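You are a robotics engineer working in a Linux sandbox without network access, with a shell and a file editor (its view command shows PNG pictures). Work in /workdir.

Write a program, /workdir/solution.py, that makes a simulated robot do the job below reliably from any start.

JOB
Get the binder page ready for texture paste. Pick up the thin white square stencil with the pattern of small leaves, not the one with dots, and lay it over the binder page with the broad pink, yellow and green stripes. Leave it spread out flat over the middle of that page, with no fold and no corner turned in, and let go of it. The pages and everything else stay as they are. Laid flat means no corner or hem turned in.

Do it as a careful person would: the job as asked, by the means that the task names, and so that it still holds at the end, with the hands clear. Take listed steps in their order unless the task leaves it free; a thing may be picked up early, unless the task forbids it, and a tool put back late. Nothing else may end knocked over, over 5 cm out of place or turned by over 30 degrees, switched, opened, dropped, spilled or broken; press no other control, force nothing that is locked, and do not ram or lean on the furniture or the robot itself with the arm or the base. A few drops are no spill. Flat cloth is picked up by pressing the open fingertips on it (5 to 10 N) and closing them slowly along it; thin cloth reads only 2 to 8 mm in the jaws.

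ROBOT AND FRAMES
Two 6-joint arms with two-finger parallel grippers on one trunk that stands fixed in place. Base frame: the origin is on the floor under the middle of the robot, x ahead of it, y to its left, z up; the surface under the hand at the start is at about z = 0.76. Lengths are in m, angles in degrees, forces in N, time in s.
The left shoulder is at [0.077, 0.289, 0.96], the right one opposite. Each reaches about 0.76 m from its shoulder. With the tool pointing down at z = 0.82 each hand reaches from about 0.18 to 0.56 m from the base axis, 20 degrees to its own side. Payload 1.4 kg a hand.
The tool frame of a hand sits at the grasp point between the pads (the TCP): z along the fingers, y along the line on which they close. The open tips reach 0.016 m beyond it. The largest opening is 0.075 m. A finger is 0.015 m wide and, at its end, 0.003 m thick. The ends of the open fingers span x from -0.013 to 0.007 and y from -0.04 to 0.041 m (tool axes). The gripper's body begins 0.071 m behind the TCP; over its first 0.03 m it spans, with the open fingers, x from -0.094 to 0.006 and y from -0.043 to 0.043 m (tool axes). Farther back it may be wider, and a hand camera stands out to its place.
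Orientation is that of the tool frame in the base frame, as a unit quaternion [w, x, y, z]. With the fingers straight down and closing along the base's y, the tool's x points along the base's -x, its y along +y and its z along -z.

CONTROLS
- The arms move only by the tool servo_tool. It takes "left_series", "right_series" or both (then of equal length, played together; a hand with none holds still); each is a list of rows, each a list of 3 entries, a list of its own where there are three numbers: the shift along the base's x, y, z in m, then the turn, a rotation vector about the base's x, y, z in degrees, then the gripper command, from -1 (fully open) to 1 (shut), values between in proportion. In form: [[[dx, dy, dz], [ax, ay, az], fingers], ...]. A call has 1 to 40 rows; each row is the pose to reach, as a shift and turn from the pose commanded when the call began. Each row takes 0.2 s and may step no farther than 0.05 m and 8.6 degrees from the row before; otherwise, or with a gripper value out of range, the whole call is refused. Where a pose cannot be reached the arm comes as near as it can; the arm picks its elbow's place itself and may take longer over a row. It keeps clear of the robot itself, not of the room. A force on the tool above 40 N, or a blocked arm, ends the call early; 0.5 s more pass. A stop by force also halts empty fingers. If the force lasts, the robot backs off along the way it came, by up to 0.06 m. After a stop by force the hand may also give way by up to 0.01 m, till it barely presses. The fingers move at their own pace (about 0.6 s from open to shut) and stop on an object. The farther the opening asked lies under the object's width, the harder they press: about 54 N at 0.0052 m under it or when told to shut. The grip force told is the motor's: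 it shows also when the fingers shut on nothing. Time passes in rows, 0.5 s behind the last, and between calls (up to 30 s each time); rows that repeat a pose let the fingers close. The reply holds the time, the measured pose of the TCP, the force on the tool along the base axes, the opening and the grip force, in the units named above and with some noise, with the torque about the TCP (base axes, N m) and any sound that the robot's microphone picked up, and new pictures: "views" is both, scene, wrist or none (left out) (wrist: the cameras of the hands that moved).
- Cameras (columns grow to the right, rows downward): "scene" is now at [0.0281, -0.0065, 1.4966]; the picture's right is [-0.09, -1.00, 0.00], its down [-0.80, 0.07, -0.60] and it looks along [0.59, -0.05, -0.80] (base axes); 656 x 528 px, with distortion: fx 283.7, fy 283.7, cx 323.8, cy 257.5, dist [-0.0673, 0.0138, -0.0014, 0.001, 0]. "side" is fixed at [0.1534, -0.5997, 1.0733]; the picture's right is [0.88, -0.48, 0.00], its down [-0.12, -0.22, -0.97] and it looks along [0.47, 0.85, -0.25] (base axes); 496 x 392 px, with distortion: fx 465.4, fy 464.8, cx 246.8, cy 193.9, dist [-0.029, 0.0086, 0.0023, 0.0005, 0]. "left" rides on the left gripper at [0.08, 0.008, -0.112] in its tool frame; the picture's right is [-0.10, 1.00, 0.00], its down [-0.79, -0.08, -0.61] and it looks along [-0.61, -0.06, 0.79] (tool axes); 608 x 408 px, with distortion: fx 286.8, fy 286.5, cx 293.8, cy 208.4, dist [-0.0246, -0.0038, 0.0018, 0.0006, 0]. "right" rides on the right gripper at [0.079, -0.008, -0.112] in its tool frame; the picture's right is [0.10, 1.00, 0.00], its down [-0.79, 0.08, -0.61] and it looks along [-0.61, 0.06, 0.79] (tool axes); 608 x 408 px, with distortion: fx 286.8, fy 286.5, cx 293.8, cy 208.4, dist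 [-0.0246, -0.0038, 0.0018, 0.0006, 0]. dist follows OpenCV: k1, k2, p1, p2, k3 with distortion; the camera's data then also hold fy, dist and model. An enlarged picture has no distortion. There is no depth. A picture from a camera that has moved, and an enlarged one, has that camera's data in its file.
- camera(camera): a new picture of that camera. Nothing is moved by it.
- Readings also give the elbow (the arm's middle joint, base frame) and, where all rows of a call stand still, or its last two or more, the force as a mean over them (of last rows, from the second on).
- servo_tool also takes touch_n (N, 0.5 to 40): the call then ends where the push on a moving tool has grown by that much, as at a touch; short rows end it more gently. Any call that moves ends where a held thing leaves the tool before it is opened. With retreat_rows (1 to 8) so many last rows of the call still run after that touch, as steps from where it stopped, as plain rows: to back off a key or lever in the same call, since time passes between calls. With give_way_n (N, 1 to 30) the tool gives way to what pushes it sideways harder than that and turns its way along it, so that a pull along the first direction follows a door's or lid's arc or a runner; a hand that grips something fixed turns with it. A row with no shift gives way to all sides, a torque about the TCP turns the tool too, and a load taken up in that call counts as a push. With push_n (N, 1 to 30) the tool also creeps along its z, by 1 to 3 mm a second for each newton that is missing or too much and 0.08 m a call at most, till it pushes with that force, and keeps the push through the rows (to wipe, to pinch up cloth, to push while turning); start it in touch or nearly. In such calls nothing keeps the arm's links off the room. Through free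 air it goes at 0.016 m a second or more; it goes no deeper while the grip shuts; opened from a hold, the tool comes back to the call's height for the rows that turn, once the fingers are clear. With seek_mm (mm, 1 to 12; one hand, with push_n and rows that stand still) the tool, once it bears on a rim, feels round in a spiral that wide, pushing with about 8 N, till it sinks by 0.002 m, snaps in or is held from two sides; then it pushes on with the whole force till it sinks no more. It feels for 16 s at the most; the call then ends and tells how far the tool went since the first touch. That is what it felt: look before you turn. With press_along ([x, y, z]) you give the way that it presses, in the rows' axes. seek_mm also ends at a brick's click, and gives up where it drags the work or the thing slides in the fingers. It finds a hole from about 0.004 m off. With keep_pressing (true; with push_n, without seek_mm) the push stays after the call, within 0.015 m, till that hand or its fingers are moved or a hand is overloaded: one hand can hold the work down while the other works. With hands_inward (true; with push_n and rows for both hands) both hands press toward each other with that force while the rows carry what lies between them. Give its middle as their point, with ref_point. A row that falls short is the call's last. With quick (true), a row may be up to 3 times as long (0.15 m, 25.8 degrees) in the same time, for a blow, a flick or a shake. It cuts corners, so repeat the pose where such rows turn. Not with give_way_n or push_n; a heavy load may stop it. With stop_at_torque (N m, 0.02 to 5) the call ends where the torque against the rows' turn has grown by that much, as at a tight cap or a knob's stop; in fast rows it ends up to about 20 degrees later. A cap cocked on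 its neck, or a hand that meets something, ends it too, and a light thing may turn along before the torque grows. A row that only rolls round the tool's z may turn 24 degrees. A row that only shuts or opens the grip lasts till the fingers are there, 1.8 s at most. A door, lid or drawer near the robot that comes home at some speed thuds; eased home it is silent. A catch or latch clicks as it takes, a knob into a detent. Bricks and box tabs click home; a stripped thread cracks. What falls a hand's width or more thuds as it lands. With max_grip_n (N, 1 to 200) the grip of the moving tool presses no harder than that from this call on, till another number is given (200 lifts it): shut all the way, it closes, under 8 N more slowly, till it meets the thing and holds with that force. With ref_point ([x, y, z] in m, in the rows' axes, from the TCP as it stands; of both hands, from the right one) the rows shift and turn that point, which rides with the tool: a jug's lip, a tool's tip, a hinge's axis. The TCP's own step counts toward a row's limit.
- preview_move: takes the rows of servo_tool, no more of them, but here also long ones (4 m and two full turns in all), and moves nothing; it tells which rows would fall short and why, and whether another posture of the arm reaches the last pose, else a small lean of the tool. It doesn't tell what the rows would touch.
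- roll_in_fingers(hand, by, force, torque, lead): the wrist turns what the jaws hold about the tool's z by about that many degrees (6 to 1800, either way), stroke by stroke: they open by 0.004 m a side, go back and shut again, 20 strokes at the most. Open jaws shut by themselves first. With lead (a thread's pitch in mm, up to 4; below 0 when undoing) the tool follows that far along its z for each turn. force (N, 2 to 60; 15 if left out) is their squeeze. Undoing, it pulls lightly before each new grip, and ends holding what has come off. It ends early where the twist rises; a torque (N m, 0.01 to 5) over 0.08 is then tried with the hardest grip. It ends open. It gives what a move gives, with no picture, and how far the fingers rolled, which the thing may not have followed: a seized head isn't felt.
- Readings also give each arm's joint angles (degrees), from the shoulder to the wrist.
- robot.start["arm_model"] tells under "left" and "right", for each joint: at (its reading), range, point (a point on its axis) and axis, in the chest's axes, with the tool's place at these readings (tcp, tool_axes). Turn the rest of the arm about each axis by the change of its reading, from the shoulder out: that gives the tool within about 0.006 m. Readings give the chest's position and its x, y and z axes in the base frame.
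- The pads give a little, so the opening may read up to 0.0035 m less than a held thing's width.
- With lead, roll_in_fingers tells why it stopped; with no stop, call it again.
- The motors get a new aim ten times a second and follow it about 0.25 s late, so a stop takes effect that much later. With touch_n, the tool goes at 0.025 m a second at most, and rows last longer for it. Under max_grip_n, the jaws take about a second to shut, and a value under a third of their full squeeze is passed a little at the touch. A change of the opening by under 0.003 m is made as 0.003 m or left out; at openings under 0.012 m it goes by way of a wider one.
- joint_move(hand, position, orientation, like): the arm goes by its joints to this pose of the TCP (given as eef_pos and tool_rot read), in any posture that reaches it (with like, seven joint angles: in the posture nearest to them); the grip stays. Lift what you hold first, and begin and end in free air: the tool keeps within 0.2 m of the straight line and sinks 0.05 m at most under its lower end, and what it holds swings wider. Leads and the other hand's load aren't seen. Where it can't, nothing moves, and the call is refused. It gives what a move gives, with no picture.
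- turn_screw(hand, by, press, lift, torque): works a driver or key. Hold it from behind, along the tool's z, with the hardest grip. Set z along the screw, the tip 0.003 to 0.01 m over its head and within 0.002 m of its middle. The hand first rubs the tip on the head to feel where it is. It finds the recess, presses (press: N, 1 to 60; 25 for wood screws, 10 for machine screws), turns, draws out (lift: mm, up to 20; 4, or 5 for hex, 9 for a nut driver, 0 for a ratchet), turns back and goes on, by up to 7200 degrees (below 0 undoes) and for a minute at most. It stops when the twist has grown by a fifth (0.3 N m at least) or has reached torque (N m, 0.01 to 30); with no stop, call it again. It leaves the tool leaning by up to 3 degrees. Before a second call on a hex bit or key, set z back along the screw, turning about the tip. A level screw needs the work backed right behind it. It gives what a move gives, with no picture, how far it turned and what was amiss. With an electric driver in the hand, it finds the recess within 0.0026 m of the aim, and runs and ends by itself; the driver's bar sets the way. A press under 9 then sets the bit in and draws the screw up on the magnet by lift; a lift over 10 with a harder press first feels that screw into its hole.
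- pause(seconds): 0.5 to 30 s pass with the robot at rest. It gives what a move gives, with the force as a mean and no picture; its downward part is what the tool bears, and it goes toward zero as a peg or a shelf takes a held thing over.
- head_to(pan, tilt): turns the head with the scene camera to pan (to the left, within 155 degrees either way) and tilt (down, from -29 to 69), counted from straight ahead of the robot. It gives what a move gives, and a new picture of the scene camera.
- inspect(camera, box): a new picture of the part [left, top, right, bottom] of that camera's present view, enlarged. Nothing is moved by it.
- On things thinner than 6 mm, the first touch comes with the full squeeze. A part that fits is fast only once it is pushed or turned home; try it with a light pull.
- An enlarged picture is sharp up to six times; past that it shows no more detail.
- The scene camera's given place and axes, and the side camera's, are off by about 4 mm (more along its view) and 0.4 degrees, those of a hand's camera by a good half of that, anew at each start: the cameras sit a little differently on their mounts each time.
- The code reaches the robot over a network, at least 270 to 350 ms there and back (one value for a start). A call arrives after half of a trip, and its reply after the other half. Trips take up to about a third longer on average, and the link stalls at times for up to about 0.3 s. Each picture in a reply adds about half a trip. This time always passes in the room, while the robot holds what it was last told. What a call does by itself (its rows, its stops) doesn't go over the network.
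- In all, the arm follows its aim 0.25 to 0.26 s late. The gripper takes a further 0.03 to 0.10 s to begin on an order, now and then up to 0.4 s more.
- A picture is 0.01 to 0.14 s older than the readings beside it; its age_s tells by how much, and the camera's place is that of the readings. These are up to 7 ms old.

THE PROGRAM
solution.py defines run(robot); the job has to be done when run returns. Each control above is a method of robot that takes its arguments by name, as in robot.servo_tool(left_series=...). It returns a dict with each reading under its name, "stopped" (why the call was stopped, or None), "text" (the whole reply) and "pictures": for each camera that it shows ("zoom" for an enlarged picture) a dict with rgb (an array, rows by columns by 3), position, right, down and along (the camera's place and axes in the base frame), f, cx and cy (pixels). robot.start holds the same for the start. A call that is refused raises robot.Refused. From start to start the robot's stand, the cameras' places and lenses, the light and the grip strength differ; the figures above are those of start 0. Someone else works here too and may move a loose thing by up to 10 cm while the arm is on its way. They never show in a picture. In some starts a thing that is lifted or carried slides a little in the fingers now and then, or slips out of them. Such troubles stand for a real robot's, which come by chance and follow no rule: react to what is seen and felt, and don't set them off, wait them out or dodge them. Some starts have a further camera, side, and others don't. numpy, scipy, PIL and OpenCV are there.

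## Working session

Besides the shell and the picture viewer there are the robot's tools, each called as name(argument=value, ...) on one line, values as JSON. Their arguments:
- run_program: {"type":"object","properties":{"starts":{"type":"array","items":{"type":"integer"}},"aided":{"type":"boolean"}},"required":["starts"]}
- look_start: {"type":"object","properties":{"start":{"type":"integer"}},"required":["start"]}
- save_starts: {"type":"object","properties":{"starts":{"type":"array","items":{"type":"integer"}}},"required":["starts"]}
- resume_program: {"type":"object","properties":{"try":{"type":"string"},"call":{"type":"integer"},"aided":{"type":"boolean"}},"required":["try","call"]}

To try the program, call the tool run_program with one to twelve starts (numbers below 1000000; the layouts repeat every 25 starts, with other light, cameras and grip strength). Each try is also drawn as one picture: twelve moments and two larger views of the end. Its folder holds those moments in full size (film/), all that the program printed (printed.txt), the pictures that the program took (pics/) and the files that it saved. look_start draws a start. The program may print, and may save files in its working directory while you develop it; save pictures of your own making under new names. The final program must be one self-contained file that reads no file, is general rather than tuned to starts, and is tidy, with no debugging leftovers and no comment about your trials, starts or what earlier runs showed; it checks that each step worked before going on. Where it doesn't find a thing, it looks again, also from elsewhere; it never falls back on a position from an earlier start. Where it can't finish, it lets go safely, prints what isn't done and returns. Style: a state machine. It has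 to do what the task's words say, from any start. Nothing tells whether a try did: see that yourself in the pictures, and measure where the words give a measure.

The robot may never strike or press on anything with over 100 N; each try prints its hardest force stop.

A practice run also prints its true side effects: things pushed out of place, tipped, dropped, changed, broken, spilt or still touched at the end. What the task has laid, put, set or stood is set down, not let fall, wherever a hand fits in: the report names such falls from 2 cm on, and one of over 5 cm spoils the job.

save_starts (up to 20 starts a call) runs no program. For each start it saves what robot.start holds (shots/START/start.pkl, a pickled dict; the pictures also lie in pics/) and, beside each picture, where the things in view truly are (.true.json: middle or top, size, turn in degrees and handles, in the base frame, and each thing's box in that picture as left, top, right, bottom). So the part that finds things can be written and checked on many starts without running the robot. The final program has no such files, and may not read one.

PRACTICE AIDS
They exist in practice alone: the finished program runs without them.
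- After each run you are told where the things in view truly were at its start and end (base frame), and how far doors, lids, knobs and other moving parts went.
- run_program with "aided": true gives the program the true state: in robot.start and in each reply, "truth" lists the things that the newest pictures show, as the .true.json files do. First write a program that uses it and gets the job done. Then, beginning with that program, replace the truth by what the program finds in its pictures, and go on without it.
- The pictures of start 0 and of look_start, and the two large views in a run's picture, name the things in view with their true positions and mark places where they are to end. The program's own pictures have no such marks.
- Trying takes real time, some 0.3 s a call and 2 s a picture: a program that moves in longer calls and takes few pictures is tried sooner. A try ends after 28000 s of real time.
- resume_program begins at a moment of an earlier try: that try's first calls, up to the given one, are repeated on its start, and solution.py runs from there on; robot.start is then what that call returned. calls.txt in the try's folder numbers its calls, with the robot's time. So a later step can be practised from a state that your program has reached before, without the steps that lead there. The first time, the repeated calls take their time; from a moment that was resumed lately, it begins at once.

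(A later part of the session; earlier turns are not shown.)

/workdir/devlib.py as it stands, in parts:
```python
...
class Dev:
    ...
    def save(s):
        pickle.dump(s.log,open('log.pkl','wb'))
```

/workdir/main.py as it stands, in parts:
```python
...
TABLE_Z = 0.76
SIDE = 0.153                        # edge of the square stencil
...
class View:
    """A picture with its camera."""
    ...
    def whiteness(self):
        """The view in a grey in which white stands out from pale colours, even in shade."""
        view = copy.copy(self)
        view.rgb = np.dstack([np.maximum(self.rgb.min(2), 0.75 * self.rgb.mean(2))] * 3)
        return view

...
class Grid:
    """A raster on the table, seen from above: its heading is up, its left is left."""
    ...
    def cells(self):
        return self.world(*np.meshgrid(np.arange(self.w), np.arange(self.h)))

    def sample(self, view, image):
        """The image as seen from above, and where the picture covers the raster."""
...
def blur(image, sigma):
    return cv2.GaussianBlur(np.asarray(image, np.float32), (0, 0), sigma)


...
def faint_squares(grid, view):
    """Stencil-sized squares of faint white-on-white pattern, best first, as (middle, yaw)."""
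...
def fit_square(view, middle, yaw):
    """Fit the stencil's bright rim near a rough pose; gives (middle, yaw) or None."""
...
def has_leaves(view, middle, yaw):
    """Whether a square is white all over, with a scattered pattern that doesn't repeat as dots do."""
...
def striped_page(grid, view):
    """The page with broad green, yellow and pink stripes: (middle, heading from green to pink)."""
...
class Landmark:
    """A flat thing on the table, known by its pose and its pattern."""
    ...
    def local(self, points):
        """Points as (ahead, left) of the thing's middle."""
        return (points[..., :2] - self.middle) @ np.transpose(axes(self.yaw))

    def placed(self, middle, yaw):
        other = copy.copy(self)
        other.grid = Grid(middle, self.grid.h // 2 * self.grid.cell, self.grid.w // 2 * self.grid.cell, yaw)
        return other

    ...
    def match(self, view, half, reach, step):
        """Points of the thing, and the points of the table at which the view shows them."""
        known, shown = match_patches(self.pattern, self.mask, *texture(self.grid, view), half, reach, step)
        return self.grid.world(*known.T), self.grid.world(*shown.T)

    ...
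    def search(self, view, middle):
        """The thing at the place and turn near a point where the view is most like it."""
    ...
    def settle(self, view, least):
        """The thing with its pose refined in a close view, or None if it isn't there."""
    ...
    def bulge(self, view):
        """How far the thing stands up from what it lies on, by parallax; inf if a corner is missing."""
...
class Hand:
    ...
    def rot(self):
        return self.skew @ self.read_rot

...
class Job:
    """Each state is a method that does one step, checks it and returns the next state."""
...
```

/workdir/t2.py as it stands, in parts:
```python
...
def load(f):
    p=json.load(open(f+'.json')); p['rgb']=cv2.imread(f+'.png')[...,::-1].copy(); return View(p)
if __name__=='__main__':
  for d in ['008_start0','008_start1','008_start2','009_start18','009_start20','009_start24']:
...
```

run_program(starts=[100,101,102,103,104,105])

```text
start 100: the program ran to its end; ended at 92 s after 57 calls; force stops 0; side effects: none; picture: runs/022_start100/film.png
truly, at the start (base frame, m): leaf stencil middle [0.38, -0.15, 0.76], its own corners [[0.3, -0.077, 0.76], [0.307, -0.23, 0.76], [0.46, -0.223, 0.76], [0.453, -0.07, 0.76]], 100% lying open; spot of the striped binder page top [0.602, 0.016, 0.76], turned -90.0 degrees; tall verse card middle [0.32, -0.35, 0.76], its own corners [[0.263, -0.332, 0.76], [0.288, -0.4, 0.76], [0.377, -0.368, 0.76], [0.352, -0.3, 0.76]], 100% lying open; jar lid middle [0.535, 0.173, 0.809], turned -78.0 degrees; heart print wing cutout middle [0.45, 0.281, 0.761], its own corners [[0.435, 0.302, 0.76], [0.426, 0.27, 0.761], [0.463, 0.247, 0.765], [0.477, 0.307, 0.76]], 100% lying open; texture paste jar middle [0.535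, 0.173, 0.786], turned -78.0 degrees; small lace butterfly middle [0.465, 0.29, 0.762], its own corners [[0.441, 0.31, 0.761], [0.441, 0.27, 0.762], [0.486, 0.261, 0.763], [0.491, 0.314, 0.761]], 100% lying open; seven-leaf sprig cutout middle [0.459, 0.308, 0.762], its own corners [[0.432, 0.326, 0.763], [0.441, 0.299, 0.762], [0.477, 0.291, 0.762], [0.486, 0.313, 0.762]], 100% lying open; paste spatula middle [0.541, -0.322, 0.769], turned 6.0 degrees; ink blending tool middle [0.47, -0.4, 0.797], turned -90.0 degrees; long rose cutout middle [0.484, 0.298, 0.761], its own corners [[0.443, 0.326, 0.761], [0.471, 0.281, 0.761], [0.53, 0.276, 0.761], [0.466, 0.331, 0.761]], 100% lying open; thin-veined lace butterfly middle [0.493, 0.302, 0.762], its own corners [[0.473, 0.322, 0.763], [0.473, 0.286, 0.763], [0.513, 0.273, 0.762], [0.504, 0.335, 0.762]], 100% lying open; spotted lace butterfly middle [0.496, 0.302, 0.763], its own corners [[0.474, 0.322, 0.763], [0.474, 0.282, 0.763], [0.515, 0.264, 0.763], [0.515, 0.34, 0.763]], 100% lying open; rainbow binder page middle [0.605, -0.129, 0.761], its own corners [[0.5, -0.056, 0.761], [0.5, -0.202, 0.761], [0.71, -0.202, 0.761], [0.71, -0.057, 0.761]], 100% lying open; narrow heart print cutout middle [0.502, 0.3, 0.76], its own corners [[0.478, 0.321, 0.76], [0.491, 0.273, 0.76], [0.504, 0.273, 0.76], [0.54, 0.312, 0.76]], 100% lying open; long-winged lace butterfly middle [0.514, 0.313, 0.761], its own corners [[0.491, 0.33, 0.761], [0.496, 0.29, 0.762], [0.538, 0.29, 0.761], [0.529, 0.343, 0.762]], 100% lying open
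truly, at the end (base frame, m): leaf stencil middle [0.608, 0.019, 0.762], its own corners [[0.53, 0.093, 0.767], [0.534, -0.059, 0.765], [0.686, -0.056, 0.762], [0.682, 0.097, 0.761]], 100% lying open; spot of the striped binder page top [0.602, 0.016, 0.76], turned -90.0 degrees; tall verse card middle [0.32, -0.35, 0.76], its own corners [[0.263, -0.332, 0.76], [0.288, -0.4, 0.76], [0.377, -0.368, 0.76], [0.352, -0.3, 0.76]], 100% lying open; ink blending tool middle [0.47, -0.4, 0.797], turned -90.0 degrees; coral ink pad lid middle [0.462, -0.482, 0.773], turned -97.0 degrees; coral ink pad middle [0.462, -0.482, 0.767], turned -97.0 degrees; kraft card middle [0.5, 0.46, 0.761], its own corners [[0.452, 0.501, 0.761], [0.447, 0.426, 0.761], [0.548, 0.418, 0.761], [0.554, 0.494, 0.761]], 100% lying open; seven-leaf sprig cutout middle [0.459, 0.308, 0.762], its own corners [[0.432, 0.326, 0.763], [0.441, 0.299, 0.762], [0.477, 0.291, 0.762], [0.486, 0.313, 0.762]], 100% lying open; teal ink pad lid middle [0.457, -0.581, 0.773], turned -85.0 degrees; teal ink pad middle [0.457, -0.581, 0.767], turned -85.0 degrees; heart print wing cutout middle [0.45, 0.281, 0.761], its own corners [[0.435, 0.302, 0.76], [0.426, 0.27, 0.761], [0.463, 0.247, 0.765], [0.477, 0.307, 0.76]], 100% lying open; small lace butterfly middle [0.465, 0.29, 0.762], its own corners [[0.441, 0.31, 0.761], [0.441, 0.27, 0.762], [0.486, 0.261, 0.763], [0.491, 0.314, 0.761]], 100% lying open; long rose cutout middle [0.484, 0.298, 0.761], its own corners [[0.443, 0.326, 0.761], [0.471, 0.281, 0.761], [0.53, 0.276, 0.761], [0.466, 0.331, 0.761]], 100% lying open; thin-veined lace butterfly middle [0.493, 0.302, 0.762], its own corners [[0.473, 0.322, 0.763], [0.473, 0.286, 0.763], [0.513, 0.273,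 0.762], [0.504, 0.335, 0.762]], 100% lying open; spotted lace butterfly middle [0.496, 0.302, 0.763], its own corners [[0.474, 0.322, 0.763], [0.474, 0.282, 0.763], [0.515, 0.264, 0.763], [0.515, 0.34, 0.763]], 100% lying open; narrow heart print cutout middle [0.502, 0.3, 0.76], its own corners [[0.478, 0.321, 0.76], [0.491, 0.273, 0.76], [0.504, 0.273, 0.76], [0.54, 0.312, 0.76]], 100% lying open
survey
judge
approach
press
pinch
lift
carry
lay
survey
judge
done: the stencil lies 8 mm from the middle of the page, spread out, and was seen to stand up by 11 mm

start 101: the program ran to its end; ended at 183 s after 125 calls; force stops 0; side effects: none; picture: runs/022_start101/film.png
truly, at the start (base frame, m): leaf stencil middle [0.38, -0.25, 0.76], its own corners [[0.3, -0.177, 0.76], [0.307, -0.33, 0.76], [0.46, -0.323, 0.76], [0.453, -0.17, 0.76]], 100% lying open; spot of the striped binder page top [0.602, -0.084, 0.76], turned -90.0 degrees; heart print wing cutout middle [0.45, 0.181, 0.761], its own corners [[0.435, 0.202, 0.76], [0.426, 0.17, 0.761], [0.463, 0.147, 0.765], [0.477, 0.207, 0.76]], 100% lying open; jar lid middle [0.535, 0.073, 0.809], turned -78.0 degrees; small lace butterfly middle [0.465, 0.19, 0.762], its own corners [[0.441, 0.21, 0.761], [0.441, 0.17, 0.762], [0.486, 0.161, 0.763], [0.491, 0.214, 0.761]], 100% lying open; seven-leaf sprig cutout middle [0.459, 0.208, 0.762], its own corners [[0.432, 0.226, 0.763], [0.441, 0.199, 0.762], [0.477, 0.191, 0.762], [0.486, 0.213, 0.762]], 100% lying open; texture paste jar middle [0.535, 0.073, 0.786], turned -78.0 degrees; long rose cutout middle [0.484, 0.198, 0.761], its own corners [[0.443, 0.226, 0.761], [0.471, 0.181, 0.761], [0.53, 0.176, 0.761], [0.466, 0.231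, 0.761]], 100% lying open; thin-veined lace butterfly middle [0.493, 0.202, 0.762], its own corners [[0.473, 0.222, 0.763], [0.473, 0.186, 0.763], [0.513, 0.173, 0.762], [0.504, 0.235, 0.762]], 100% lying open; spotted lace butterfly middle [0.496, 0.202, 0.763], its own corners [[0.474, 0.222, 0.763], [0.474, 0.182, 0.763], [0.515, 0.164, 0.763], [0.515, 0.24, 0.763]], 100% lying open; narrow heart print cutout middle [0.502, 0.2, 0.76], its own corners [[0.478, 0.221, 0.76], [0.491, 0.173, 0.76], [0.504, 0.173, 0.76], [0.54, 0.212, 0.76]], 100% lying open; long-winged lace butterfly middle [0.514, 0.213, 0.761], its own corners [[0.491, 0.23, 0.761], [0.496, 0.19, 0.762], [0.538, 0.19, 0.761], [0.529, 0.243, 0.762]], 100% lying open; word strip middle [0.557, 0.151, 0.762], its own corners [[0.51, 0.174, 0.761], [0.601, 0.121, 0.76], [0.605, 0.128, 0.76], [0.514, 0.181, 0.761]], 100% lying open; tall verse card middle [0.32, -0.45, 0.76], its own corners [[0.263, -0.432, 0.76], [0.288, -0.5, 0.76], [0.377, -0.468, 0.76], [0.352, -0.4, 0.76]], 100% lying open; wide rose spray cutout middle [0.577, 0.143, 0.761], its own corners [[0.554, 0.169, 0.761], [0.558, 0.125, 0.76], [0.593, 0.108, 0.762], [0.598, 0.155, 0.76]], 100% lying open; striped binder page middle [0.602, -0.084, 0.761], its own corners [[0.495, -0.013, 0.761], [0.5, -0.161, 0.762], [0.709, -0.154, 0.761], [0.704, -0.006, 0.761]], 100% lying open
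truly, at the end (base frame, m): leaf stencil middle [0.602, -0.084, 0.762], its own corners [[0.521, -0.013, 0.764], [0.531, -0.165, 0.771], [0.682, -0.156, 0.762], [0.673, -0.004, 0.762]], 100% lying open; spot of the striped binder page top [0.602, -0.084, 0.76], turned -90.0 degrees; tall verse card middle [0.32, -0.45, 0.76], its own corners [[0.263, -0.432, 0.76], [0.288, -0.5, 0.76], [0.377, -0.468, 0.76], [0.352, -0.4, 0.76]], 100% lying open; ink blending tool middle [0.47, -0.5, 0.797], turned -90.0 degrees; coral ink pad lid middle [0.462, -0.582, 0.773], turned -97.0 degrees; coral ink pad middle [0.462, -0.582, 0.767], turned -97.0 degrees; kraft card middle [0.5, 0.36, 0.761], its own corners [[0.452, 0.401, 0.761], [0.447, 0.326, 0.761], [0.548, 0.318, 0.761], [0.554, 0.394, 0.761]], 100% lying open; paste spatula middle [0.541, -0.422, 0.769], turned 6.0 degrees; blank binder page middle [0.54, 0.505, 0.76], its own corners [[0.434, 0.577, 0.76], [0.436, 0.429, 0.76], [0.646, 0.433, 0.76], [0.644, 0.581, 0.76]], 100% lying open; teal ink pad lid middle [0.457, -0.681, 0.773], turned -85.0 degrees; seven-leaf sprig cutout middle [0.459, 0.208, 0.762], its own corners [[0.432, 0.226, 0.763], [0.441, 0.199, 0.762], [0.477, 0.191, 0.762], [0.486, 0.213, 0.762]], 100% lying open; teal ink pad middle [0.457, -0.681, 0.767], turned -85.0 degrees; small lace butterfly middle [0.465, 0.19, 0.762], its own corners [[0.441, 0.21, 0.761], [0.441, 0.17, 0.762], [0.486, 0.161, 0.763], [0.491, 0.214, 0.761]], 100% lying open; heart print wing cutout middle [0.45, 0.181, 0.761], its own corners [[0.435, 0.202, 0.76], [0.426, 0.17, 0.761], [0.463, 0.147, 0.765], [0.477, 0.207, 0.76]], 100% lying open; long rose cutout middle [0.484, 0.198, 0.761], its own corners [[0.443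, 0.226, 0.761], [0.471, 0.181, 0.761], [0.53, 0.176, 0.761], [0.466, 0.231, 0.761]], 100% lying open; thin-veined lace butterfly middle [0.493, 0.202, 0.762], its own corners [[0.473, 0.222, 0.763], [0.473, 0.186, 0.763], [0.513, 0.173, 0.762], [0.504, 0.235, 0.762]], 100% lying open
survey
judge
approach
press
pinch
lift
survey
judge
approach
press
pinch
lift
survey
judge
approach
press
pinch
lift
carry
lay
survey
judge
give_up
not done: the stencil lies 2 mm from the middle of the page, but was not seen to lie flat

start 102: the program ran to its end; ended at 90 s after 57 calls; force stops 0; side effects: none; picture: runs/022_start102/film.png
truly, at the start (base frame, m): leaf stencil middle [0.38, -0.2, 0.76], its own corners [[0.3, -0.127, 0.76], [0.307, -0.28, 0.76], [0.46, -0.273, 0.76], [0.453, -0.12, 0.76]], 100% lying open; spot of the striped binder page top [0.602, -0.034, 0.76], turned -90.0 degrees; jar lid middle [0.535, 0.123, 0.809], turned -78.0 degrees; heart print wing cutout middle [0.45, 0.231, 0.761], its own corners [[0.435, 0.252, 0.76], [0.426, 0.22, 0.761], [0.463, 0.197, 0.765], [0.477, 0.257, 0.76]], 100% lying open; small lace butterfly middle [0.465, 0.24, 0.762], its own corners [[0.441, 0.26, 0.761], [0.441, 0.22, 0.762], [0.486, 0.211, 0.763], [0.491, 0.265, 0.761]], 100% lying open; texture paste jar middle [0.535, 0.123, 0.786], turned -78.0 degrees; seven-leaf sprig cutout middle [0.459, 0.258, 0.762], its own corners [[0.432, 0.276, 0.763], [0.441, 0.25, 0.762], [0.477, 0.241, 0.762], [0.486, 0.263, 0.762]], 100% lying open; long rose cutout middle [0.484, 0.248, 0.761], its own corners [[0.443, 0.276, 0.761], [0.471, 0.231, 0.761], [0.53, 0.226, 0.761], [0.466, 0.281, 0.761]], 100% lying open; thin-veined lace butterfly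 middle [0.493, 0.252, 0.762], its own corners [[0.472, 0.272, 0.763], [0.472, 0.237, 0.763], [0.513, 0.223, 0.762], [0.504, 0.285, 0.762]], 100% lying open; spotted lace butterfly middle [0.496, 0.252, 0.763], its own corners [[0.474, 0.272, 0.763], [0.474, 0.232, 0.763], [0.515, 0.214, 0.763], [0.515, 0.29, 0.763]], 100% lying open; long-winged lace butterfly middle [0.514, 0.263, 0.761], its own corners [[0.491, 0.28, 0.761], [0.496, 0.24, 0.762], [0.538, 0.24, 0.761], [0.529, 0.294, 0.762]], 100% lying open; word strip middle [0.557, 0.201, 0.762], its own corners [[0.51, 0.224, 0.761], [0.601, 0.171, 0.76], [0.605, 0.178, 0.76], [0.514, 0.231, 0.761]], 100% lying open; wide rose spray cutout middle [0.577, 0.193, 0.761], its own corners [[0.554, 0.219, 0.761], [0.558, 0.175, 0.76], [0.593, 0.158, 0.762], [0.598, 0.206, 0.76]], 100% lying open; striped binder page middle [0.602, -0.034, 0.761], its own corners [[0.495, 0.037, 0.761], [0.5, -0.111, 0.762], [0.709, -0.104, 0.761], [0.704, 0.044, 0.761]], 100% lying open; tall verse card middle [0.32, -0.4, 0.76], its own corners [[0.263, -0.382, 0.76], [0.288, -0.45, 0.76], [0.377, -0.418, 0.76], [0.352, -0.35, 0.76]], 100% lying open; kraft card middle [0.5, 0.41, 0.761], its own corners [[0.452, 0.451, 0.761], [0.446, 0.376, 0.761], [0.548, 0.369, 0.761], [0.554, 0.444, 0.761]], 100% lying open
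truly, at the end (base frame, m): leaf stencil middle [0.603, -0.033, 0.762], its own corners [[0.524, 0.039, 0.765], [0.531, -0.113, 0.762], [0.683, -0.106, 0.762], [0.676, 0.046, 0.761]], 100% lying open; spot of the striped binder page top [0.602, -0.034, 0.76], turned -90.0 degrees; tall verse card middle [0.32, -0.4, 0.76], its own corners [[0.263, -0.382, 0.76], [0.288, -0.45, 0.76], [0.377, -0.418, 0.76], [0.352, -0.35, 0.76]], 100% lying open; ink blending tool middle [0.47, -0.45, 0.797], turned -90.0 degrees; coral ink pad lid middle [0.462, -0.532, 0.773], turned -97.0 degrees; coral ink pad middle [0.462, -0.532, 0.767], turned -97.0 degrees; kraft card middle [0.5, 0.41, 0.761], its own corners [[0.452, 0.451, 0.761], [0.446, 0.376, 0.761], [0.548, 0.369, 0.761], [0.554, 0.444, 0.761]], 100% lying open; paste spatula middle [0.542, -0.372, 0.769], turned 6.0 degrees; teal ink pad lid middle [0.457, -0.631, 0.773], turned -85.0 degrees; seven-leaf sprig cutout middle [0.459, 0.258, 0.762], its own corners [[0.432, 0.276, 0.763], [0.441, 0.25, 0.762], [0.477, 0.241, 0.762], [0.486, 0.263, 0.762]], 100% lying open; teal ink pad middle [0.457, -0.631, 0.767], turned -85.0 degrees; heart print wing cutout middle [0.45, 0.231, 0.761], its own corners [[0.435, 0.252, 0.76], [0.426, 0.22, 0.761], [0.463, 0.197, 0.765], [0.477, 0.257, 0.76]], 100% lying open; small lace butterfly middle [0.465, 0.24, 0.762], its own corners [[0.441, 0.26, 0.761], [0.441, 0.22, 0.762], [0.486, 0.211, 0.763], [0.491, 0.265, 0.761]], 100% lying open; blank binder page middle [0.54, 0.555, 0.76], its own corners [[0.434, 0.627, 0.76], [0.436, 0.479, 0.76], [0.646, 0.483, 0.76], [0.644, 0.631, 0.76]], 100% lying open; long rose cutout middle [0.484, 0.248, 0.761], its own corners [[0.443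, 0.276, 0.761], [0.471, 0.231, 0.761], [0.53, 0.226, 0.761], [0.466, 0.281, 0.761]], 100% lying open; thin-veined lace butterfly middle [0.493, 0.252, 0.762], its own corners [[0.472, 0.272, 0.763], [0.472, 0.237, 0.763], [0.513, 0.223, 0.762], [0.504, 0.285, 0.762]], 100% lying open
survey
judge
approach
press
pinch
lift
carry
lay
survey
judge
done: the stencil lies 4 mm from the middle of the page, spread out, and was seen to stand up by 5 mm

start 103: the program ran to its end; ended at 147 s after 95 calls; force stops 0; side effects: none; picture: runs/022_start103/film.png
truly, at the start (base frame, m): leaf stencil middle [0.38, -0.15, 0.76], its own corners [[0.3, -0.077, 0.76], [0.307, -0.23, 0.76], [0.46, -0.223, 0.76], [0.453, -0.07, 0.76]], 100% lying open; spot of the striped binder page top [0.602, 0.016, 0.76], turned -90.0 degrees; tall verse card middle [0.32, -0.35, 0.76], its own corners [[0.263, -0.332, 0.76], [0.288, -0.4, 0.76], [0.377, -0.368, 0.76], [0.352, -0.3, 0.76]], 100% lying open; jar lid middle [0.535, 0.173, 0.809], turned -78.0 degrees; heart print wing cutout middle [0.45, 0.281, 0.761], its own corners [[0.435, 0.302, 0.76], [0.426, 0.27, 0.761], [0.463, 0.247, 0.765], [0.477, 0.307, 0.76]], 100% lying open; small lace butterfly middle [0.465, 0.29, 0.762], its own corners [[0.441, 0.31, 0.761], [0.441, 0.27, 0.762], [0.486, 0.261, 0.763], [0.491, 0.314, 0.761]], 100% lying open; seven-leaf sprig cutout middle [0.459, 0.308, 0.762], its own corners [[0.432, 0.326, 0.763], [0.441, 0.299, 0.762], [0.477, 0.291, 0.762], [0.486, 0.313, 0.762]], 100% lying open; texture paste jar middle [0.535, 0.173, 0.786], turned -78.0 degrees; long rose cutout middle [0.484, 0.298, 0.761], its own corners [[0.443, 0.326, 0.761], [0.471, 0.281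, 0.761], [0.53, 0.276, 0.761], [0.466, 0.331, 0.761]], 100% lying open; thin-veined lace butterfly middle [0.493, 0.302, 0.762], its own corners [[0.473, 0.322, 0.763], [0.473, 0.286, 0.763], [0.513, 0.273, 0.762], [0.504, 0.335, 0.762]], 100% lying open; paste spatula middle [0.541, -0.322, 0.769], turned 6.0 degrees; spotted lace butterfly middle [0.496, 0.302, 0.763], its own corners [[0.474, 0.322, 0.763], [0.474, 0.282, 0.763], [0.515, 0.264, 0.763], [0.515, 0.34, 0.763]], 100% lying open; ink blending tool middle [0.47, -0.4, 0.797], turned -90.0 degrees; narrow heart print cutout middle [0.502, 0.3, 0.76], its own corners [[0.478, 0.321, 0.76], [0.491, 0.273, 0.76], [0.504, 0.273, 0.76], [0.54, 0.312, 0.76]], 100% lying open; rainbow binder page middle [0.605, -0.129, 0.761], its own corners [[0.5, -0.056, 0.761], [0.5, -0.202, 0.761], [0.71, -0.202, 0.761], [0.71, -0.057, 0.761]], 100% lying open; long-winged lace butterfly middle [0.514, 0.313, 0.761], its own corners [[0.491, 0.33, 0.761], [0.496, 0.29, 0.762], [0.538, 0.29, 0.761], [0.529, 0.343, 0.762]], 100% lying open
truly, at the end (base frame, m): leaf stencil middle [0.606, 0.015, 0.762], its own corners [[0.526, 0.087, 0.767], [0.534, -0.065, 0.766], [0.686, -0.057, 0.762], [0.678, 0.095, 0.761]], 100% lying open; spot of the striped binder page top [0.602, 0.016, 0.76], turned -90.0 degrees; tall verse card middle [0.32, -0.35, 0.76], its own corners [[0.263, -0.332, 0.76], [0.288, -0.4, 0.76], [0.377, -0.368, 0.76], [0.352, -0.3, 0.76]], 100% lying open; ink blending tool middle [0.47, -0.4, 0.797], turned -90.0 degrees; coral ink pad lid middle [0.462, -0.482, 0.773], turned -97.0 degrees; coral ink pad middle [0.462, -0.482, 0.767], turned -97.0 degrees; teal ink pad lid middle [0.457, -0.581, 0.773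], turned -85.0 degrees; kraft card middle [0.5, 0.46, 0.761], its own corners [[0.452, 0.501, 0.761], [0.447, 0.426, 0.761], [0.548, 0.418, 0.761], [0.554, 0.494, 0.761]], 100% lying open; seven-leaf sprig cutout middle [0.459, 0.308, 0.762], its own corners [[0.432, 0.326, 0.763], [0.441, 0.299, 0.762], [0.477, 0.291, 0.762], [0.486, 0.313, 0.762]], 100% lying open; teal ink pad middle [0.457, -0.581, 0.767], turned -85.0 degrees; heart print wing cutout middle [0.45, 0.281, 0.761], its own corners [[0.435, 0.302, 0.76], [0.426, 0.27, 0.761], [0.463, 0.247, 0.765], [0.477, 0.307, 0.76]], 100% lying open; small lace butterfly middle [0.465, 0.29, 0.762], its own corners [[0.441, 0.31, 0.761], [0.441, 0.27, 0.762], [0.486, 0.261, 0.763], [0.491, 0.314, 0.761]], 100% lying open; long rose cutout middle [0.484, 0.298, 0.761], its own corners [[0.443, 0.326, 0.761], [0.471, 0.281, 0.761], [0.53, 0.276, 0.761], [0.466, 0.331, 0.761]], 100% lying open; thin-veined lace butterfly middle [0.493, 0.302, 0.762], its own corners [[0.473, 0.322, 0.763], [0.473, 0.286, 0.763], [0.513, 0.273, 0.762], [0.504, 0.335, 0.762]], 100% lying open; spotted lace butterfly middle [0.496, 0.302, 0.763], its own corners [[0.474, 0.322, 0.763], [0.474, 0.282, 0.763], [0.515, 0.264, 0.763], [0.515, 0.34, 0.763]], 100% lying open; paste spatula middle [0.541, -0.322, 0.769], turned 6.0 degrees
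survey
judge
approach
press
pinch
lift
survey
judge
approach
press
pinch
lift
carry
lay
survey
judge
done: the stencil lies 5 mm from the middle of the page, spread out, and was seen to stand up by 12 mm

start 104: the program ran to its end; ended at 89 s after 57 calls; force stops 0; side effects: none; picture: runs/022_start104/film.png
truly, at the start (base frame, m): leaf stencil middle [0.38, -0.25, 0.76], its own corners [[0.3, -0.177, 0.76], [0.307, -0.33, 0.76], [0.46, -0.323, 0.76], [0.453, -0.17, 0.76]], 100% lying open; spot of the striped binder page top [0.602, -0.084, 0.76], turned -90.0 degrees; heart print wing cutout middle [0.45, 0.181, 0.761], its own corners [[0.435, 0.202, 0.76], [0.426, 0.17, 0.761], [0.463, 0.147, 0.765], [0.477, 0.207, 0.76]], 100% lying open; small lace butterfly middle [0.465, 0.19, 0.762], its own corners [[0.441, 0.21, 0.761], [0.441, 0.17, 0.762], [0.486, 0.161, 0.763], [0.491, 0.214, 0.761]], 100% lying open; seven-leaf sprig cutout middle [0.459, 0.208, 0.762], its own corners [[0.432, 0.226, 0.763], [0.441, 0.199, 0.762], [0.477, 0.191, 0.762], [0.486, 0.213, 0.762]], 100% lying open; jar lid middle [0.535, 0.073, 0.809], turned -78.0 degrees; long rose cutout middle [0.484, 0.198, 0.761], its own corners [[0.443, 0.226, 0.761], [0.471, 0.181, 0.761], [0.53, 0.176, 0.761], [0.466, 0.231, 0.761]], 100% lying open; thin-veined lace butterfly middle [0.493, 0.202, 0.762], its own corners [[0.473, 0.222, 0.763], [0.473, 0.186, 0.763], [0.513, 0.173, 0.762], [0.504, 0.235, 0.762]], 100% lying open; spotted lace butterfly middle [0.496, 0.202, 0.763], its own corners [[0.474, 0.222, 0.763], [0.474, 0.182, 0.763], [0.515, 0.164, 0.763], [0.515, 0.24, 0.763]], 100% lying open; narrow heart print cutout middle [0.502, 0.2,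 0.76], its own corners [[0.478, 0.221, 0.76], [0.491, 0.173, 0.76], [0.504, 0.173, 0.76], [0.54, 0.212, 0.76]], 100% lying open; texture paste jar middle [0.535, 0.073, 0.786], turned -78.0 degrees; long-winged lace butterfly middle [0.514, 0.213, 0.761], its own corners [[0.491, 0.23, 0.761], [0.496, 0.19, 0.762], [0.538, 0.19, 0.761], [0.529, 0.243, 0.762]], 100% lying open; word strip middle [0.557, 0.151, 0.762], its own corners [[0.51, 0.174, 0.761], [0.601, 0.121, 0.76], [0.605, 0.128, 0.76], [0.514, 0.181, 0.761]], 100% lying open; tall verse card middle [0.32, -0.45, 0.76], its own corners [[0.263, -0.432, 0.76], [0.288, -0.5, 0.76], [0.377, -0.468, 0.76], [0.352, -0.4, 0.76]], 100% lying open; wide rose spray cutout middle [0.577, 0.143, 0.761], its own corners [[0.554, 0.169, 0.761], [0.558, 0.125, 0.76], [0.593, 0.108, 0.762], [0.598, 0.155, 0.76]], 100% lying open; kraft card middle [0.5, 0.36, 0.761], its own corners [[0.452, 0.401, 0.761], [0.447, 0.326, 0.761], [0.548, 0.318, 0.761], [0.554, 0.394, 0.761]], 100% lying open
truly, at the end (base frame, m): leaf stencil middle [0.603, -0.084, 0.762], its own corners [[0.523, -0.011, 0.765], [0.53, -0.163, 0.763], [0.682, -0.156, 0.762], [0.675, -0.004, 0.761]], 100% lying open; spot of the striped binder page top [0.602, -0.084, 0.76], turned -90.0 degrees; tall verse card middle [0.32, -0.45, 0.76], its own corners [[0.263, -0.432, 0.76], [0.288, -0.5, 0.76], [0.377, -0.468, 0.76], [0.352, -0.4, 0.76]], 100% lying open; ink blending tool middle [0.47, -0.5, 0.797], turned -90.0 degrees; coral ink pad lid middle [0.462, -0.582, 0.773], turned -97.0 degrees; coral ink pad middle [0.462, -0.582, 0.767], turned -97.0 degrees; kraft card middle [0.5, 0.36, 0.761], its own corners [[0.452, 0.401, 0.761], [0.447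, 0.326, 0.761], [0.548, 0.318, 0.761], [0.554, 0.394, 0.761]], 100% lying open; paste spatula middle [0.541, -0.422, 0.769], turned 6.0 degrees; blank binder page middle [0.54, 0.505, 0.76], its own corners [[0.434, 0.577, 0.76], [0.436, 0.429, 0.76], [0.646, 0.433, 0.76], [0.644, 0.581, 0.76]], 100% lying open; teal ink pad lid middle [0.457, -0.681, 0.773], turned -85.0 degrees; teal ink pad middle [0.457, -0.681, 0.767], turned -85.0 degrees; seven-leaf sprig cutout middle [0.459, 0.208, 0.762], its own corners [[0.432, 0.226, 0.763], [0.441, 0.199, 0.762], [0.477, 0.191, 0.762], [0.486, 0.213, 0.762]], 100% lying open; small lace butterfly middle [0.465, 0.19, 0.762], its own corners [[0.441, 0.21, 0.761], [0.441, 0.17, 0.762], [0.486, 0.161, 0.763], [0.491, 0.214, 0.761]], 100% lying open; heart print wing cutout middle [0.45, 0.181, 0.761], its own corners [[0.435, 0.202, 0.76], [0.426, 0.17, 0.761], [0.463, 0.147, 0.765], [0.477, 0.207, 0.76]], 100% lying open; long rose cutout middle [0.484, 0.198, 0.761], its own corners [[0.443, 0.226, 0.761], [0.471, 0.181, 0.761], [0.53, 0.176, 0.761], [0.466, 0.231, 0.761]], 100% lying open; thin-veined lace butterfly middle [0.493, 0.202, 0.762], its own corners [[0.473, 0.222, 0.763], [0.473, 0.186, 0.763], [0.513, 0.173, 0.762], [0.504, 0.235, 0.762]], 100% lying open
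survey
judge
approach
press
pinch
lift
carry
lay
survey
judge
give_up
not done: the stencil lies 2 mm from the middle of the page, but was not seen to lie flat

start 105: the program ran to its end; ended at 94 s after 57 calls; force stops 0; side effects: none; picture: runs/022_start105/film.png
truly, at the start (base frame, m): leaf stencil middle [0.38, -0.2, 0.76], its own corners [[0.3, -0.127, 0.76], [0.307, -0.28, 0.76], [0.46, -0.273, 0.76], [0.453, -0.12, 0.76]], 100% lying open; spot of the striped binder page top [0.602, -0.034, 0.76], turned -90.0 degrees; tall verse card middle [0.32, -0.4, 0.76], its own corners [[0.263, -0.382, 0.76], [0.288, -0.45, 0.76], [0.377, -0.418, 0.76], [0.352, -0.35, 0.76]], 100% lying open; jar lid middle [0.535, 0.123, 0.809], turned -78.0 degrees; heart print wing cutout middle [0.45, 0.231, 0.761], its own corners [[0.435, 0.252, 0.76], [0.426, 0.22, 0.761], [0.463, 0.197, 0.765], [0.477, 0.257, 0.76]], 100% lying open; texture paste jar middle [0.535, 0.123, 0.786], turned -78.0 degrees; small lace butterfly middle [0.465, 0.24, 0.762], its own corners [[0.441, 0.26, 0.761], [0.441, 0.22, 0.762], [0.486, 0.211, 0.763], [0.491, 0.265, 0.761]], 100% lying open; seven-leaf sprig cutout middle [0.459, 0.258, 0.762], its own corners [[0.432, 0.276, 0.763], [0.441, 0.25, 0.762], [0.477, 0.241, 0.762], [0.486, 0.263, 0.762]], 100% lying open; rainbow binder page middle [0.605, -0.179, 0.761], its own corners [[0.5, -0.106, 0.761], [0.5, -0.252, 0.761], [0.71, -0.252, 0.761], [0.71, -0.106, 0.761]], 100% lying open; long rose cutout middle [0.484, 0.248, 0.761], its own corners [[0.443, 0.276, 0.761], [0.471, 0.231, 0.761], [0.53, 0.226, 0.761], [0.466, 0.281, 0.761]], 100% lying open; paste spatula middle [0.542, -0.372, 0.769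], turned 6.0 degrees; thin-veined lace butterfly middle [0.493, 0.252, 0.762], its own corners [[0.472, 0.272, 0.763], [0.472, 0.237, 0.763], [0.513, 0.223, 0.762], [0.504, 0.285, 0.762]], 100% lying open; striped binder page middle [0.602, -0.034, 0.761], its own corners [[0.495, 0.037, 0.761], [0.5, -0.111, 0.762], [0.709, -0.104, 0.761], [0.704, 0.044, 0.761]], 100% lying open; spotted lace butterfly middle [0.496, 0.252, 0.763], its own corners [[0.474, 0.272, 0.763], [0.474, 0.232, 0.763], [0.515, 0.214, 0.763], [0.515, 0.29, 0.763]], 100% lying open; narrow heart print cutout middle [0.502, 0.251, 0.76], its own corners [[0.477, 0.271, 0.76], [0.491, 0.223, 0.76], [0.504, 0.223, 0.76], [0.54, 0.262, 0.76]], 100% lying open; ink blending tool middle [0.47, -0.45, 0.797], turned -90.0 degrees
truly, at the end (base frame, m): leaf stencil middle [0.605, -0.036, 0.762], its own corners [[0.526, 0.035, 0.771], [0.534, -0.117, 0.766], [0.686, -0.107, 0.762], [0.676, 0.045, 0.762]], 100% lying open; spot of the striped binder page top [0.602, -0.034, 0.76], turned -90.0 degrees; tall verse card middle [0.32, -0.4, 0.76], its own corners [[0.263, -0.382, 0.76], [0.288, -0.45, 0.76], [0.377, -0.418, 0.76], [0.352, -0.35, 0.76]], 100% lying open; ink blending tool middle [0.47, -0.45, 0.797], turned -90.0 degrees; coral ink pad lid middle [0.462, -0.532, 0.773], turned -97.0 degrees; coral ink pad middle [0.462, -0.532, 0.767], turned -97.0 degrees; kraft card middle [0.5, 0.41, 0.761], its own corners [[0.452, 0.451, 0.761], [0.446, 0.376, 0.761], [0.548, 0.369, 0.761], [0.554, 0.444, 0.761]], 100% lying open; paste spatula middle [0.542, -0.372, 0.769], turned 6.0 degrees; teal ink pad lid middle [0.457, -0.631, 0.773], turned -85.0 degrees; teal ink pad middle [0.457,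 -0.631, 0.767], turned -85.0 degrees; seven-leaf sprig cutout middle [0.459, 0.258, 0.762], its own corners [[0.432, 0.276, 0.763], [0.441, 0.25, 0.762], [0.477, 0.241, 0.762], [0.486, 0.263, 0.762]], 100% lying open; heart print wing cutout middle [0.45, 0.231, 0.761], its own corners [[0.435, 0.252, 0.76], [0.426, 0.22, 0.761], [0.463, 0.197, 0.765], [0.477, 0.257, 0.76]], 100% lying open; small lace butterfly middle [0.465, 0.24, 0.762], its own corners [[0.441, 0.26, 0.761], [0.441, 0.22, 0.762], [0.486, 0.211, 0.763], [0.491, 0.265, 0.761]], 100% lying open; blank binder page middle [0.54, 0.555, 0.76], its own corners [[0.434, 0.627, 0.76], [0.436, 0.479, 0.76], [0.646, 0.483, 0.76], [0.644, 0.631, 0.76]], 100% lying open; long rose cutout middle [0.484, 0.248, 0.761], its own corners [[0.443, 0.276, 0.761], [0.471, 0.231, 0.761], [0.53, 0.226, 0.761], [0.466, 0.281, 0.761]], 100% lying open; thin-veined lace butterfly middle [0.493, 0.252, 0.762], its own corners [[0.472, 0.272, 0.763], [0.472, 0.237, 0.763], [0.513, 0.223, 0.762], [0.504, 0.285, 0.762]], 100% lying open
survey
judge
approach
press
pinch
lift
carry
lay
survey
judge
done: the stencil lies 5 mm from the middle of the page, spread out, and was seen to stand up by 11 mm
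```

```bash
cd /workdir && ls runs/022_start104/pics runs/022_start101/pics | head -80; cat runs/022_start104/calls.txt | tail -8 | cut -c1-200; ls *.py
```

```text
runs/022_start101/pics:
000_left.json
000_left.png
000_right.json
000_right.png
000_scene.json
000_scene.png
000_side.json
000_side.png
004_scene.json
004_scene.png
005_zoom.json
005_zoom.png
006_zoom.json
006_zoom.png
007_zoom.json
007_zoom.png
011_right.json
011_right.png
013_right.json
013_right.png
015_right.json
015_right.png
018_right.json
018_right.png
022_right.json
022_right.png
024_right.json
024_right.png
044_right.json
044_right.png
047_scene.json
047_scene.png
048_zoom.json
048_zoom.png
049_zoom.json
049_zoom.png
053_right.json
053_right.png
055_right.json
055_right.png
057_right.json
057_right.png
060_right.json
060_right.png
064_right.json
064_right.png
066_right.json
066_right.png
086_right.json
086_right.png
089_scene.json
089_scene.png
090_zoom.json
090_zoom.png
091_zoom.json
091_zoom.png
095_right.json
095_right.png
097_right.json
097_right.png
099_right.json
099_right.png
102_right.json
102_right.png
105_right.json
105_right.png
108_right.json
108_right.png
128_right.json
128_right.png
131_right.json
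131_right.png
134_right.json
134_right.png
136_right.json
136_right.png
148_scene.json
148_scene.png
149_zoom.json
50 76.6 s servo_tool
51 79.5 s servo_tool
52 81.2 s servo_tool
53 84.7 s servo_tool
54 86.0 s head_to
55 86.5 s inspect
56 87.3 s inspect
57 88.2 s inspect
cl.py
dbg.py
devlib.py
devlib2.py
e1.py
e2.py
e3.py
e4.py
e5.py
e6.py
ela.py
exp.py
kin.py
lg.py
lm.py
main.py
main_v1.py
main_v2.py
main_v3.py
main_v4.py
main_v5.py
main_v6.py
mont.py
percep.py
pl.py
solution.py
summ.py
t1.py
t10.py
t11.py
t12.py
t13.py
t14.py
t15.py
t16.py
t17.py
t2.py
t3.py
t4.py
t5.py
t6.py
t7.py
t8.py
t9.py
tune.py
tune_emu.py
tune_trials.py
vis.py
```

View /workdir/runs/022_start104/film.png

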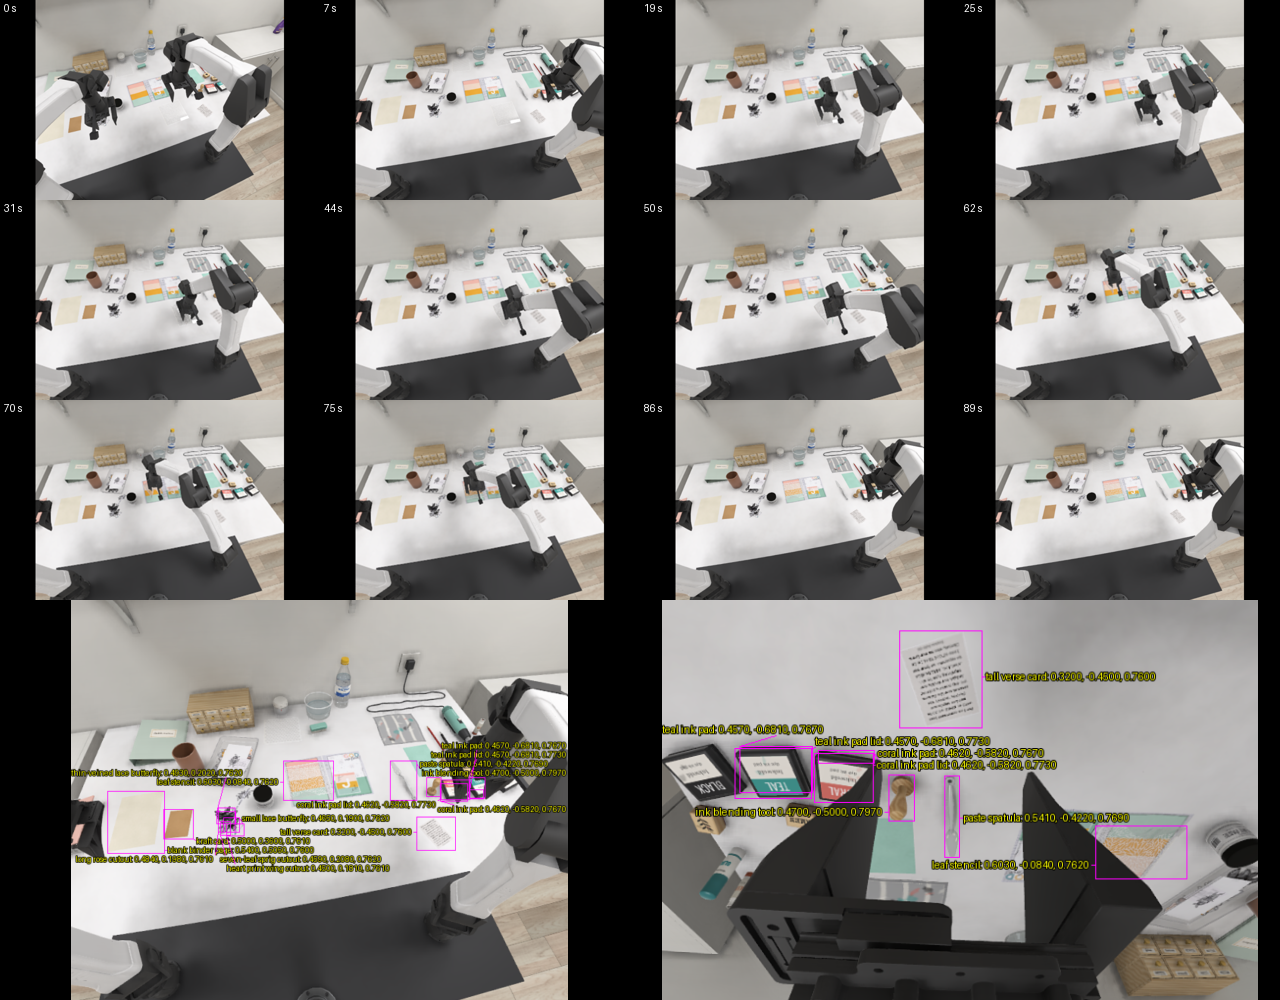

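```bash
cd /workdir && ls runs/022_start104/pics | grep png | tr '\n' ' '; cat runs/022_start104/pics/005_zoom.json; cat t17.py | head -60
```

```text
000_left.png 000_right.png 000_scene.png 000_side.png 003_scene.png 004_zoom.png 005_zoom.png 006_zoom.png 010_right.png 012_right.png 014_right.png 017_right.png 021_right.png 023_right.png 044_right.png 048_right.png 051_right.png 053_right.png 066_scene.png 067_zoom.png 068_zoom.png 069_zoom.png {"position": [0.0258, -0.0127, 1.4947], "right": [-0.1738, -0.9848, 0.0], "down": [-0.8059, 0.1422, -0.5748], "along": [0.566, -0.0999, -0.8183], "f": 914.0, "cx": 305.8, "cy": 238.4, "age_s": 0.033}import pickle,glob,sys,re,numpy as np,cv2
from main import *
R={}
for d in sorted(glob.glob('runs/01[3678]_*')+glob.glob('runs/02*')):
    L=pickle.load(open(d+'/log.pkl','rb')); txt=open(d+'/log.txt').read().split('\n'); st=None;k=0;p=top=0
    for l in txt:
        if l.startswith('## '): st=l[3:]; k=0
        m=re.search(r'^ +ST.*pitch (-?\d+).*top (\d+)',l)
        if m: p,top=int(m[1]),int(m[2])
        if st=='carry' and 'sight' in l:
            n=int(l.split()[0]); last=[r for _,_,r in L[:n] if 'right_tool_rot' in r][-1]
            w,x,y,z=last['right_tool_rot']; Q=Rotation.from_quat([x,y,z,w]).as_matrix(); tips=np.array(last['right_eef_pos'])+Q@FINGERTIPS
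            v=View(L[n-1][2]['pictures']['right'])
            key=(k,'empty' if top<40 else 'droop' if p<-55 else 'part' if p<-15 else 'ok'); k+=1
            R.setdefault(key,[]).append((upright_edges(v,tips,(-80,-10),(-55,55)),max(upright_edges(v,tips,(-120,-60),s) for s in ((-110,-68),(68,110)))))
for k in sorted(R): a=np.array(R[k]); print(k,len(a),'flaps',np.percentile(a[:,0],[0,10,50,100]).round(2),'wings',np.percentile(a[:,1],[0,50,90,100]).round(2))
```

```bash
cd /workdir && cat > rp.py <<'E'
import json,glob,sys,numpy as np,cv2
from PIL import Image
from main import *
def V(p):
    d=json.load(open(p[:-4]+'.json')); d['rgb']=np.array(Image.open(p).convert('RGB')); return View(d)
def replay(d):
    z=sorted(glob.glob(d+'/pics/*_zoom.png'))
    # first stencil landmark
    st=None
    for i in range(1,len(z)-1):
        for tile in Job.TILES[:1]:
            for rough in faint_squares(Grid(tile,0.35,0.42),V(z[i])):
                v=V(z[i+1]); pose=fit_square(v,*rough)
                if pose and has_leaves(v,*pose): st=Landmark(v,*pose,SIDE,SIDE);break
        if st: break
    pv=V(z[0]); c=pv.pos+pv.rot@np.r_[(np.array(pv.rgb.shape[1::-1])/2-pv.lens[:2,2])/pv.lens[0,0],1]*1
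    ray=c-pv.pos; c=pv.pos+ray*(TABLE_Z-pv.pos[2])/ray[2]
    page=striped_page(Grid(c,0.16,0.16),pv)
    s=st.placed(page[0],st.yaw).settle(V(z[-2]),80)
    if s is None: s=st.search(V(z[-2]),page[0]).settle(V(z[-2]),80)
    return st,s,V(z[-1]),page
if __name__=='__main__':
  ims=[]
  for d in sys.argv[1:]:
    st,s,v,page=replay(d)
    known,shown=s.match(v.whiteness(),12,14,6)
    near=np.linalg.norm(known[:,None]-known,axis=2)<0.0135
    agree=np.linalg.norm((shown-known)[:,None]-(shown-known),axis=2)<0.0025
    good=(near&agree).sum(1)>=4
    whole=s.local(s.grid.cells()[s.mask&(blur(s.pattern**2,8.0)>0.35)])
    print(d,len(known),good.sum(),s.bulge(v),[round(np.max(whole@c)-np.max(s.local(known[good])@c),3) for c in ((1,1),(1,-1),(-1,1),(-1,-1))])
    top=s.grid.sample(v,v.rgb)[0]; im=cv2.resize(top,None,fx=2,fy=2)
    def uv(p): l=s.local(p); return tuple(int(2*x) for x in (s.grid.w//2-l[1]*1000,s.grid.h//2-l[0]*1000))
    im2=im.copy()
    for k,h,g in zip(known,shown,good): cv2.line(im2,uv(k),uv(h),(0,120,0) if g else (255,0,0),1); cv2.circle(im2,uv(k),1,(0,0,255),-1)
    pat=cv2.resize(np.clip(128+50*s.pattern*s.mask,0,255).astype(np.uint8),None,fx=2,fy=2)
    ims.append(np.hstack([np.dstack([pat]*3),im,im2]))
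  Image.fromarray(np.vstack(ims)).save('rp.png')
E
python3 rp.py runs/022_start104 runs/022_start101
```

```text
runs/022_start104 500 495 inf [np.float64(0.013), np.float64(0.024), np.float64(0.022), np.float64(0.082)]
runs/022_start101 488 485 inf [np.float64(0.017), np.float64(0.024), np.float64(0.021), np.float64(0.082)]
```

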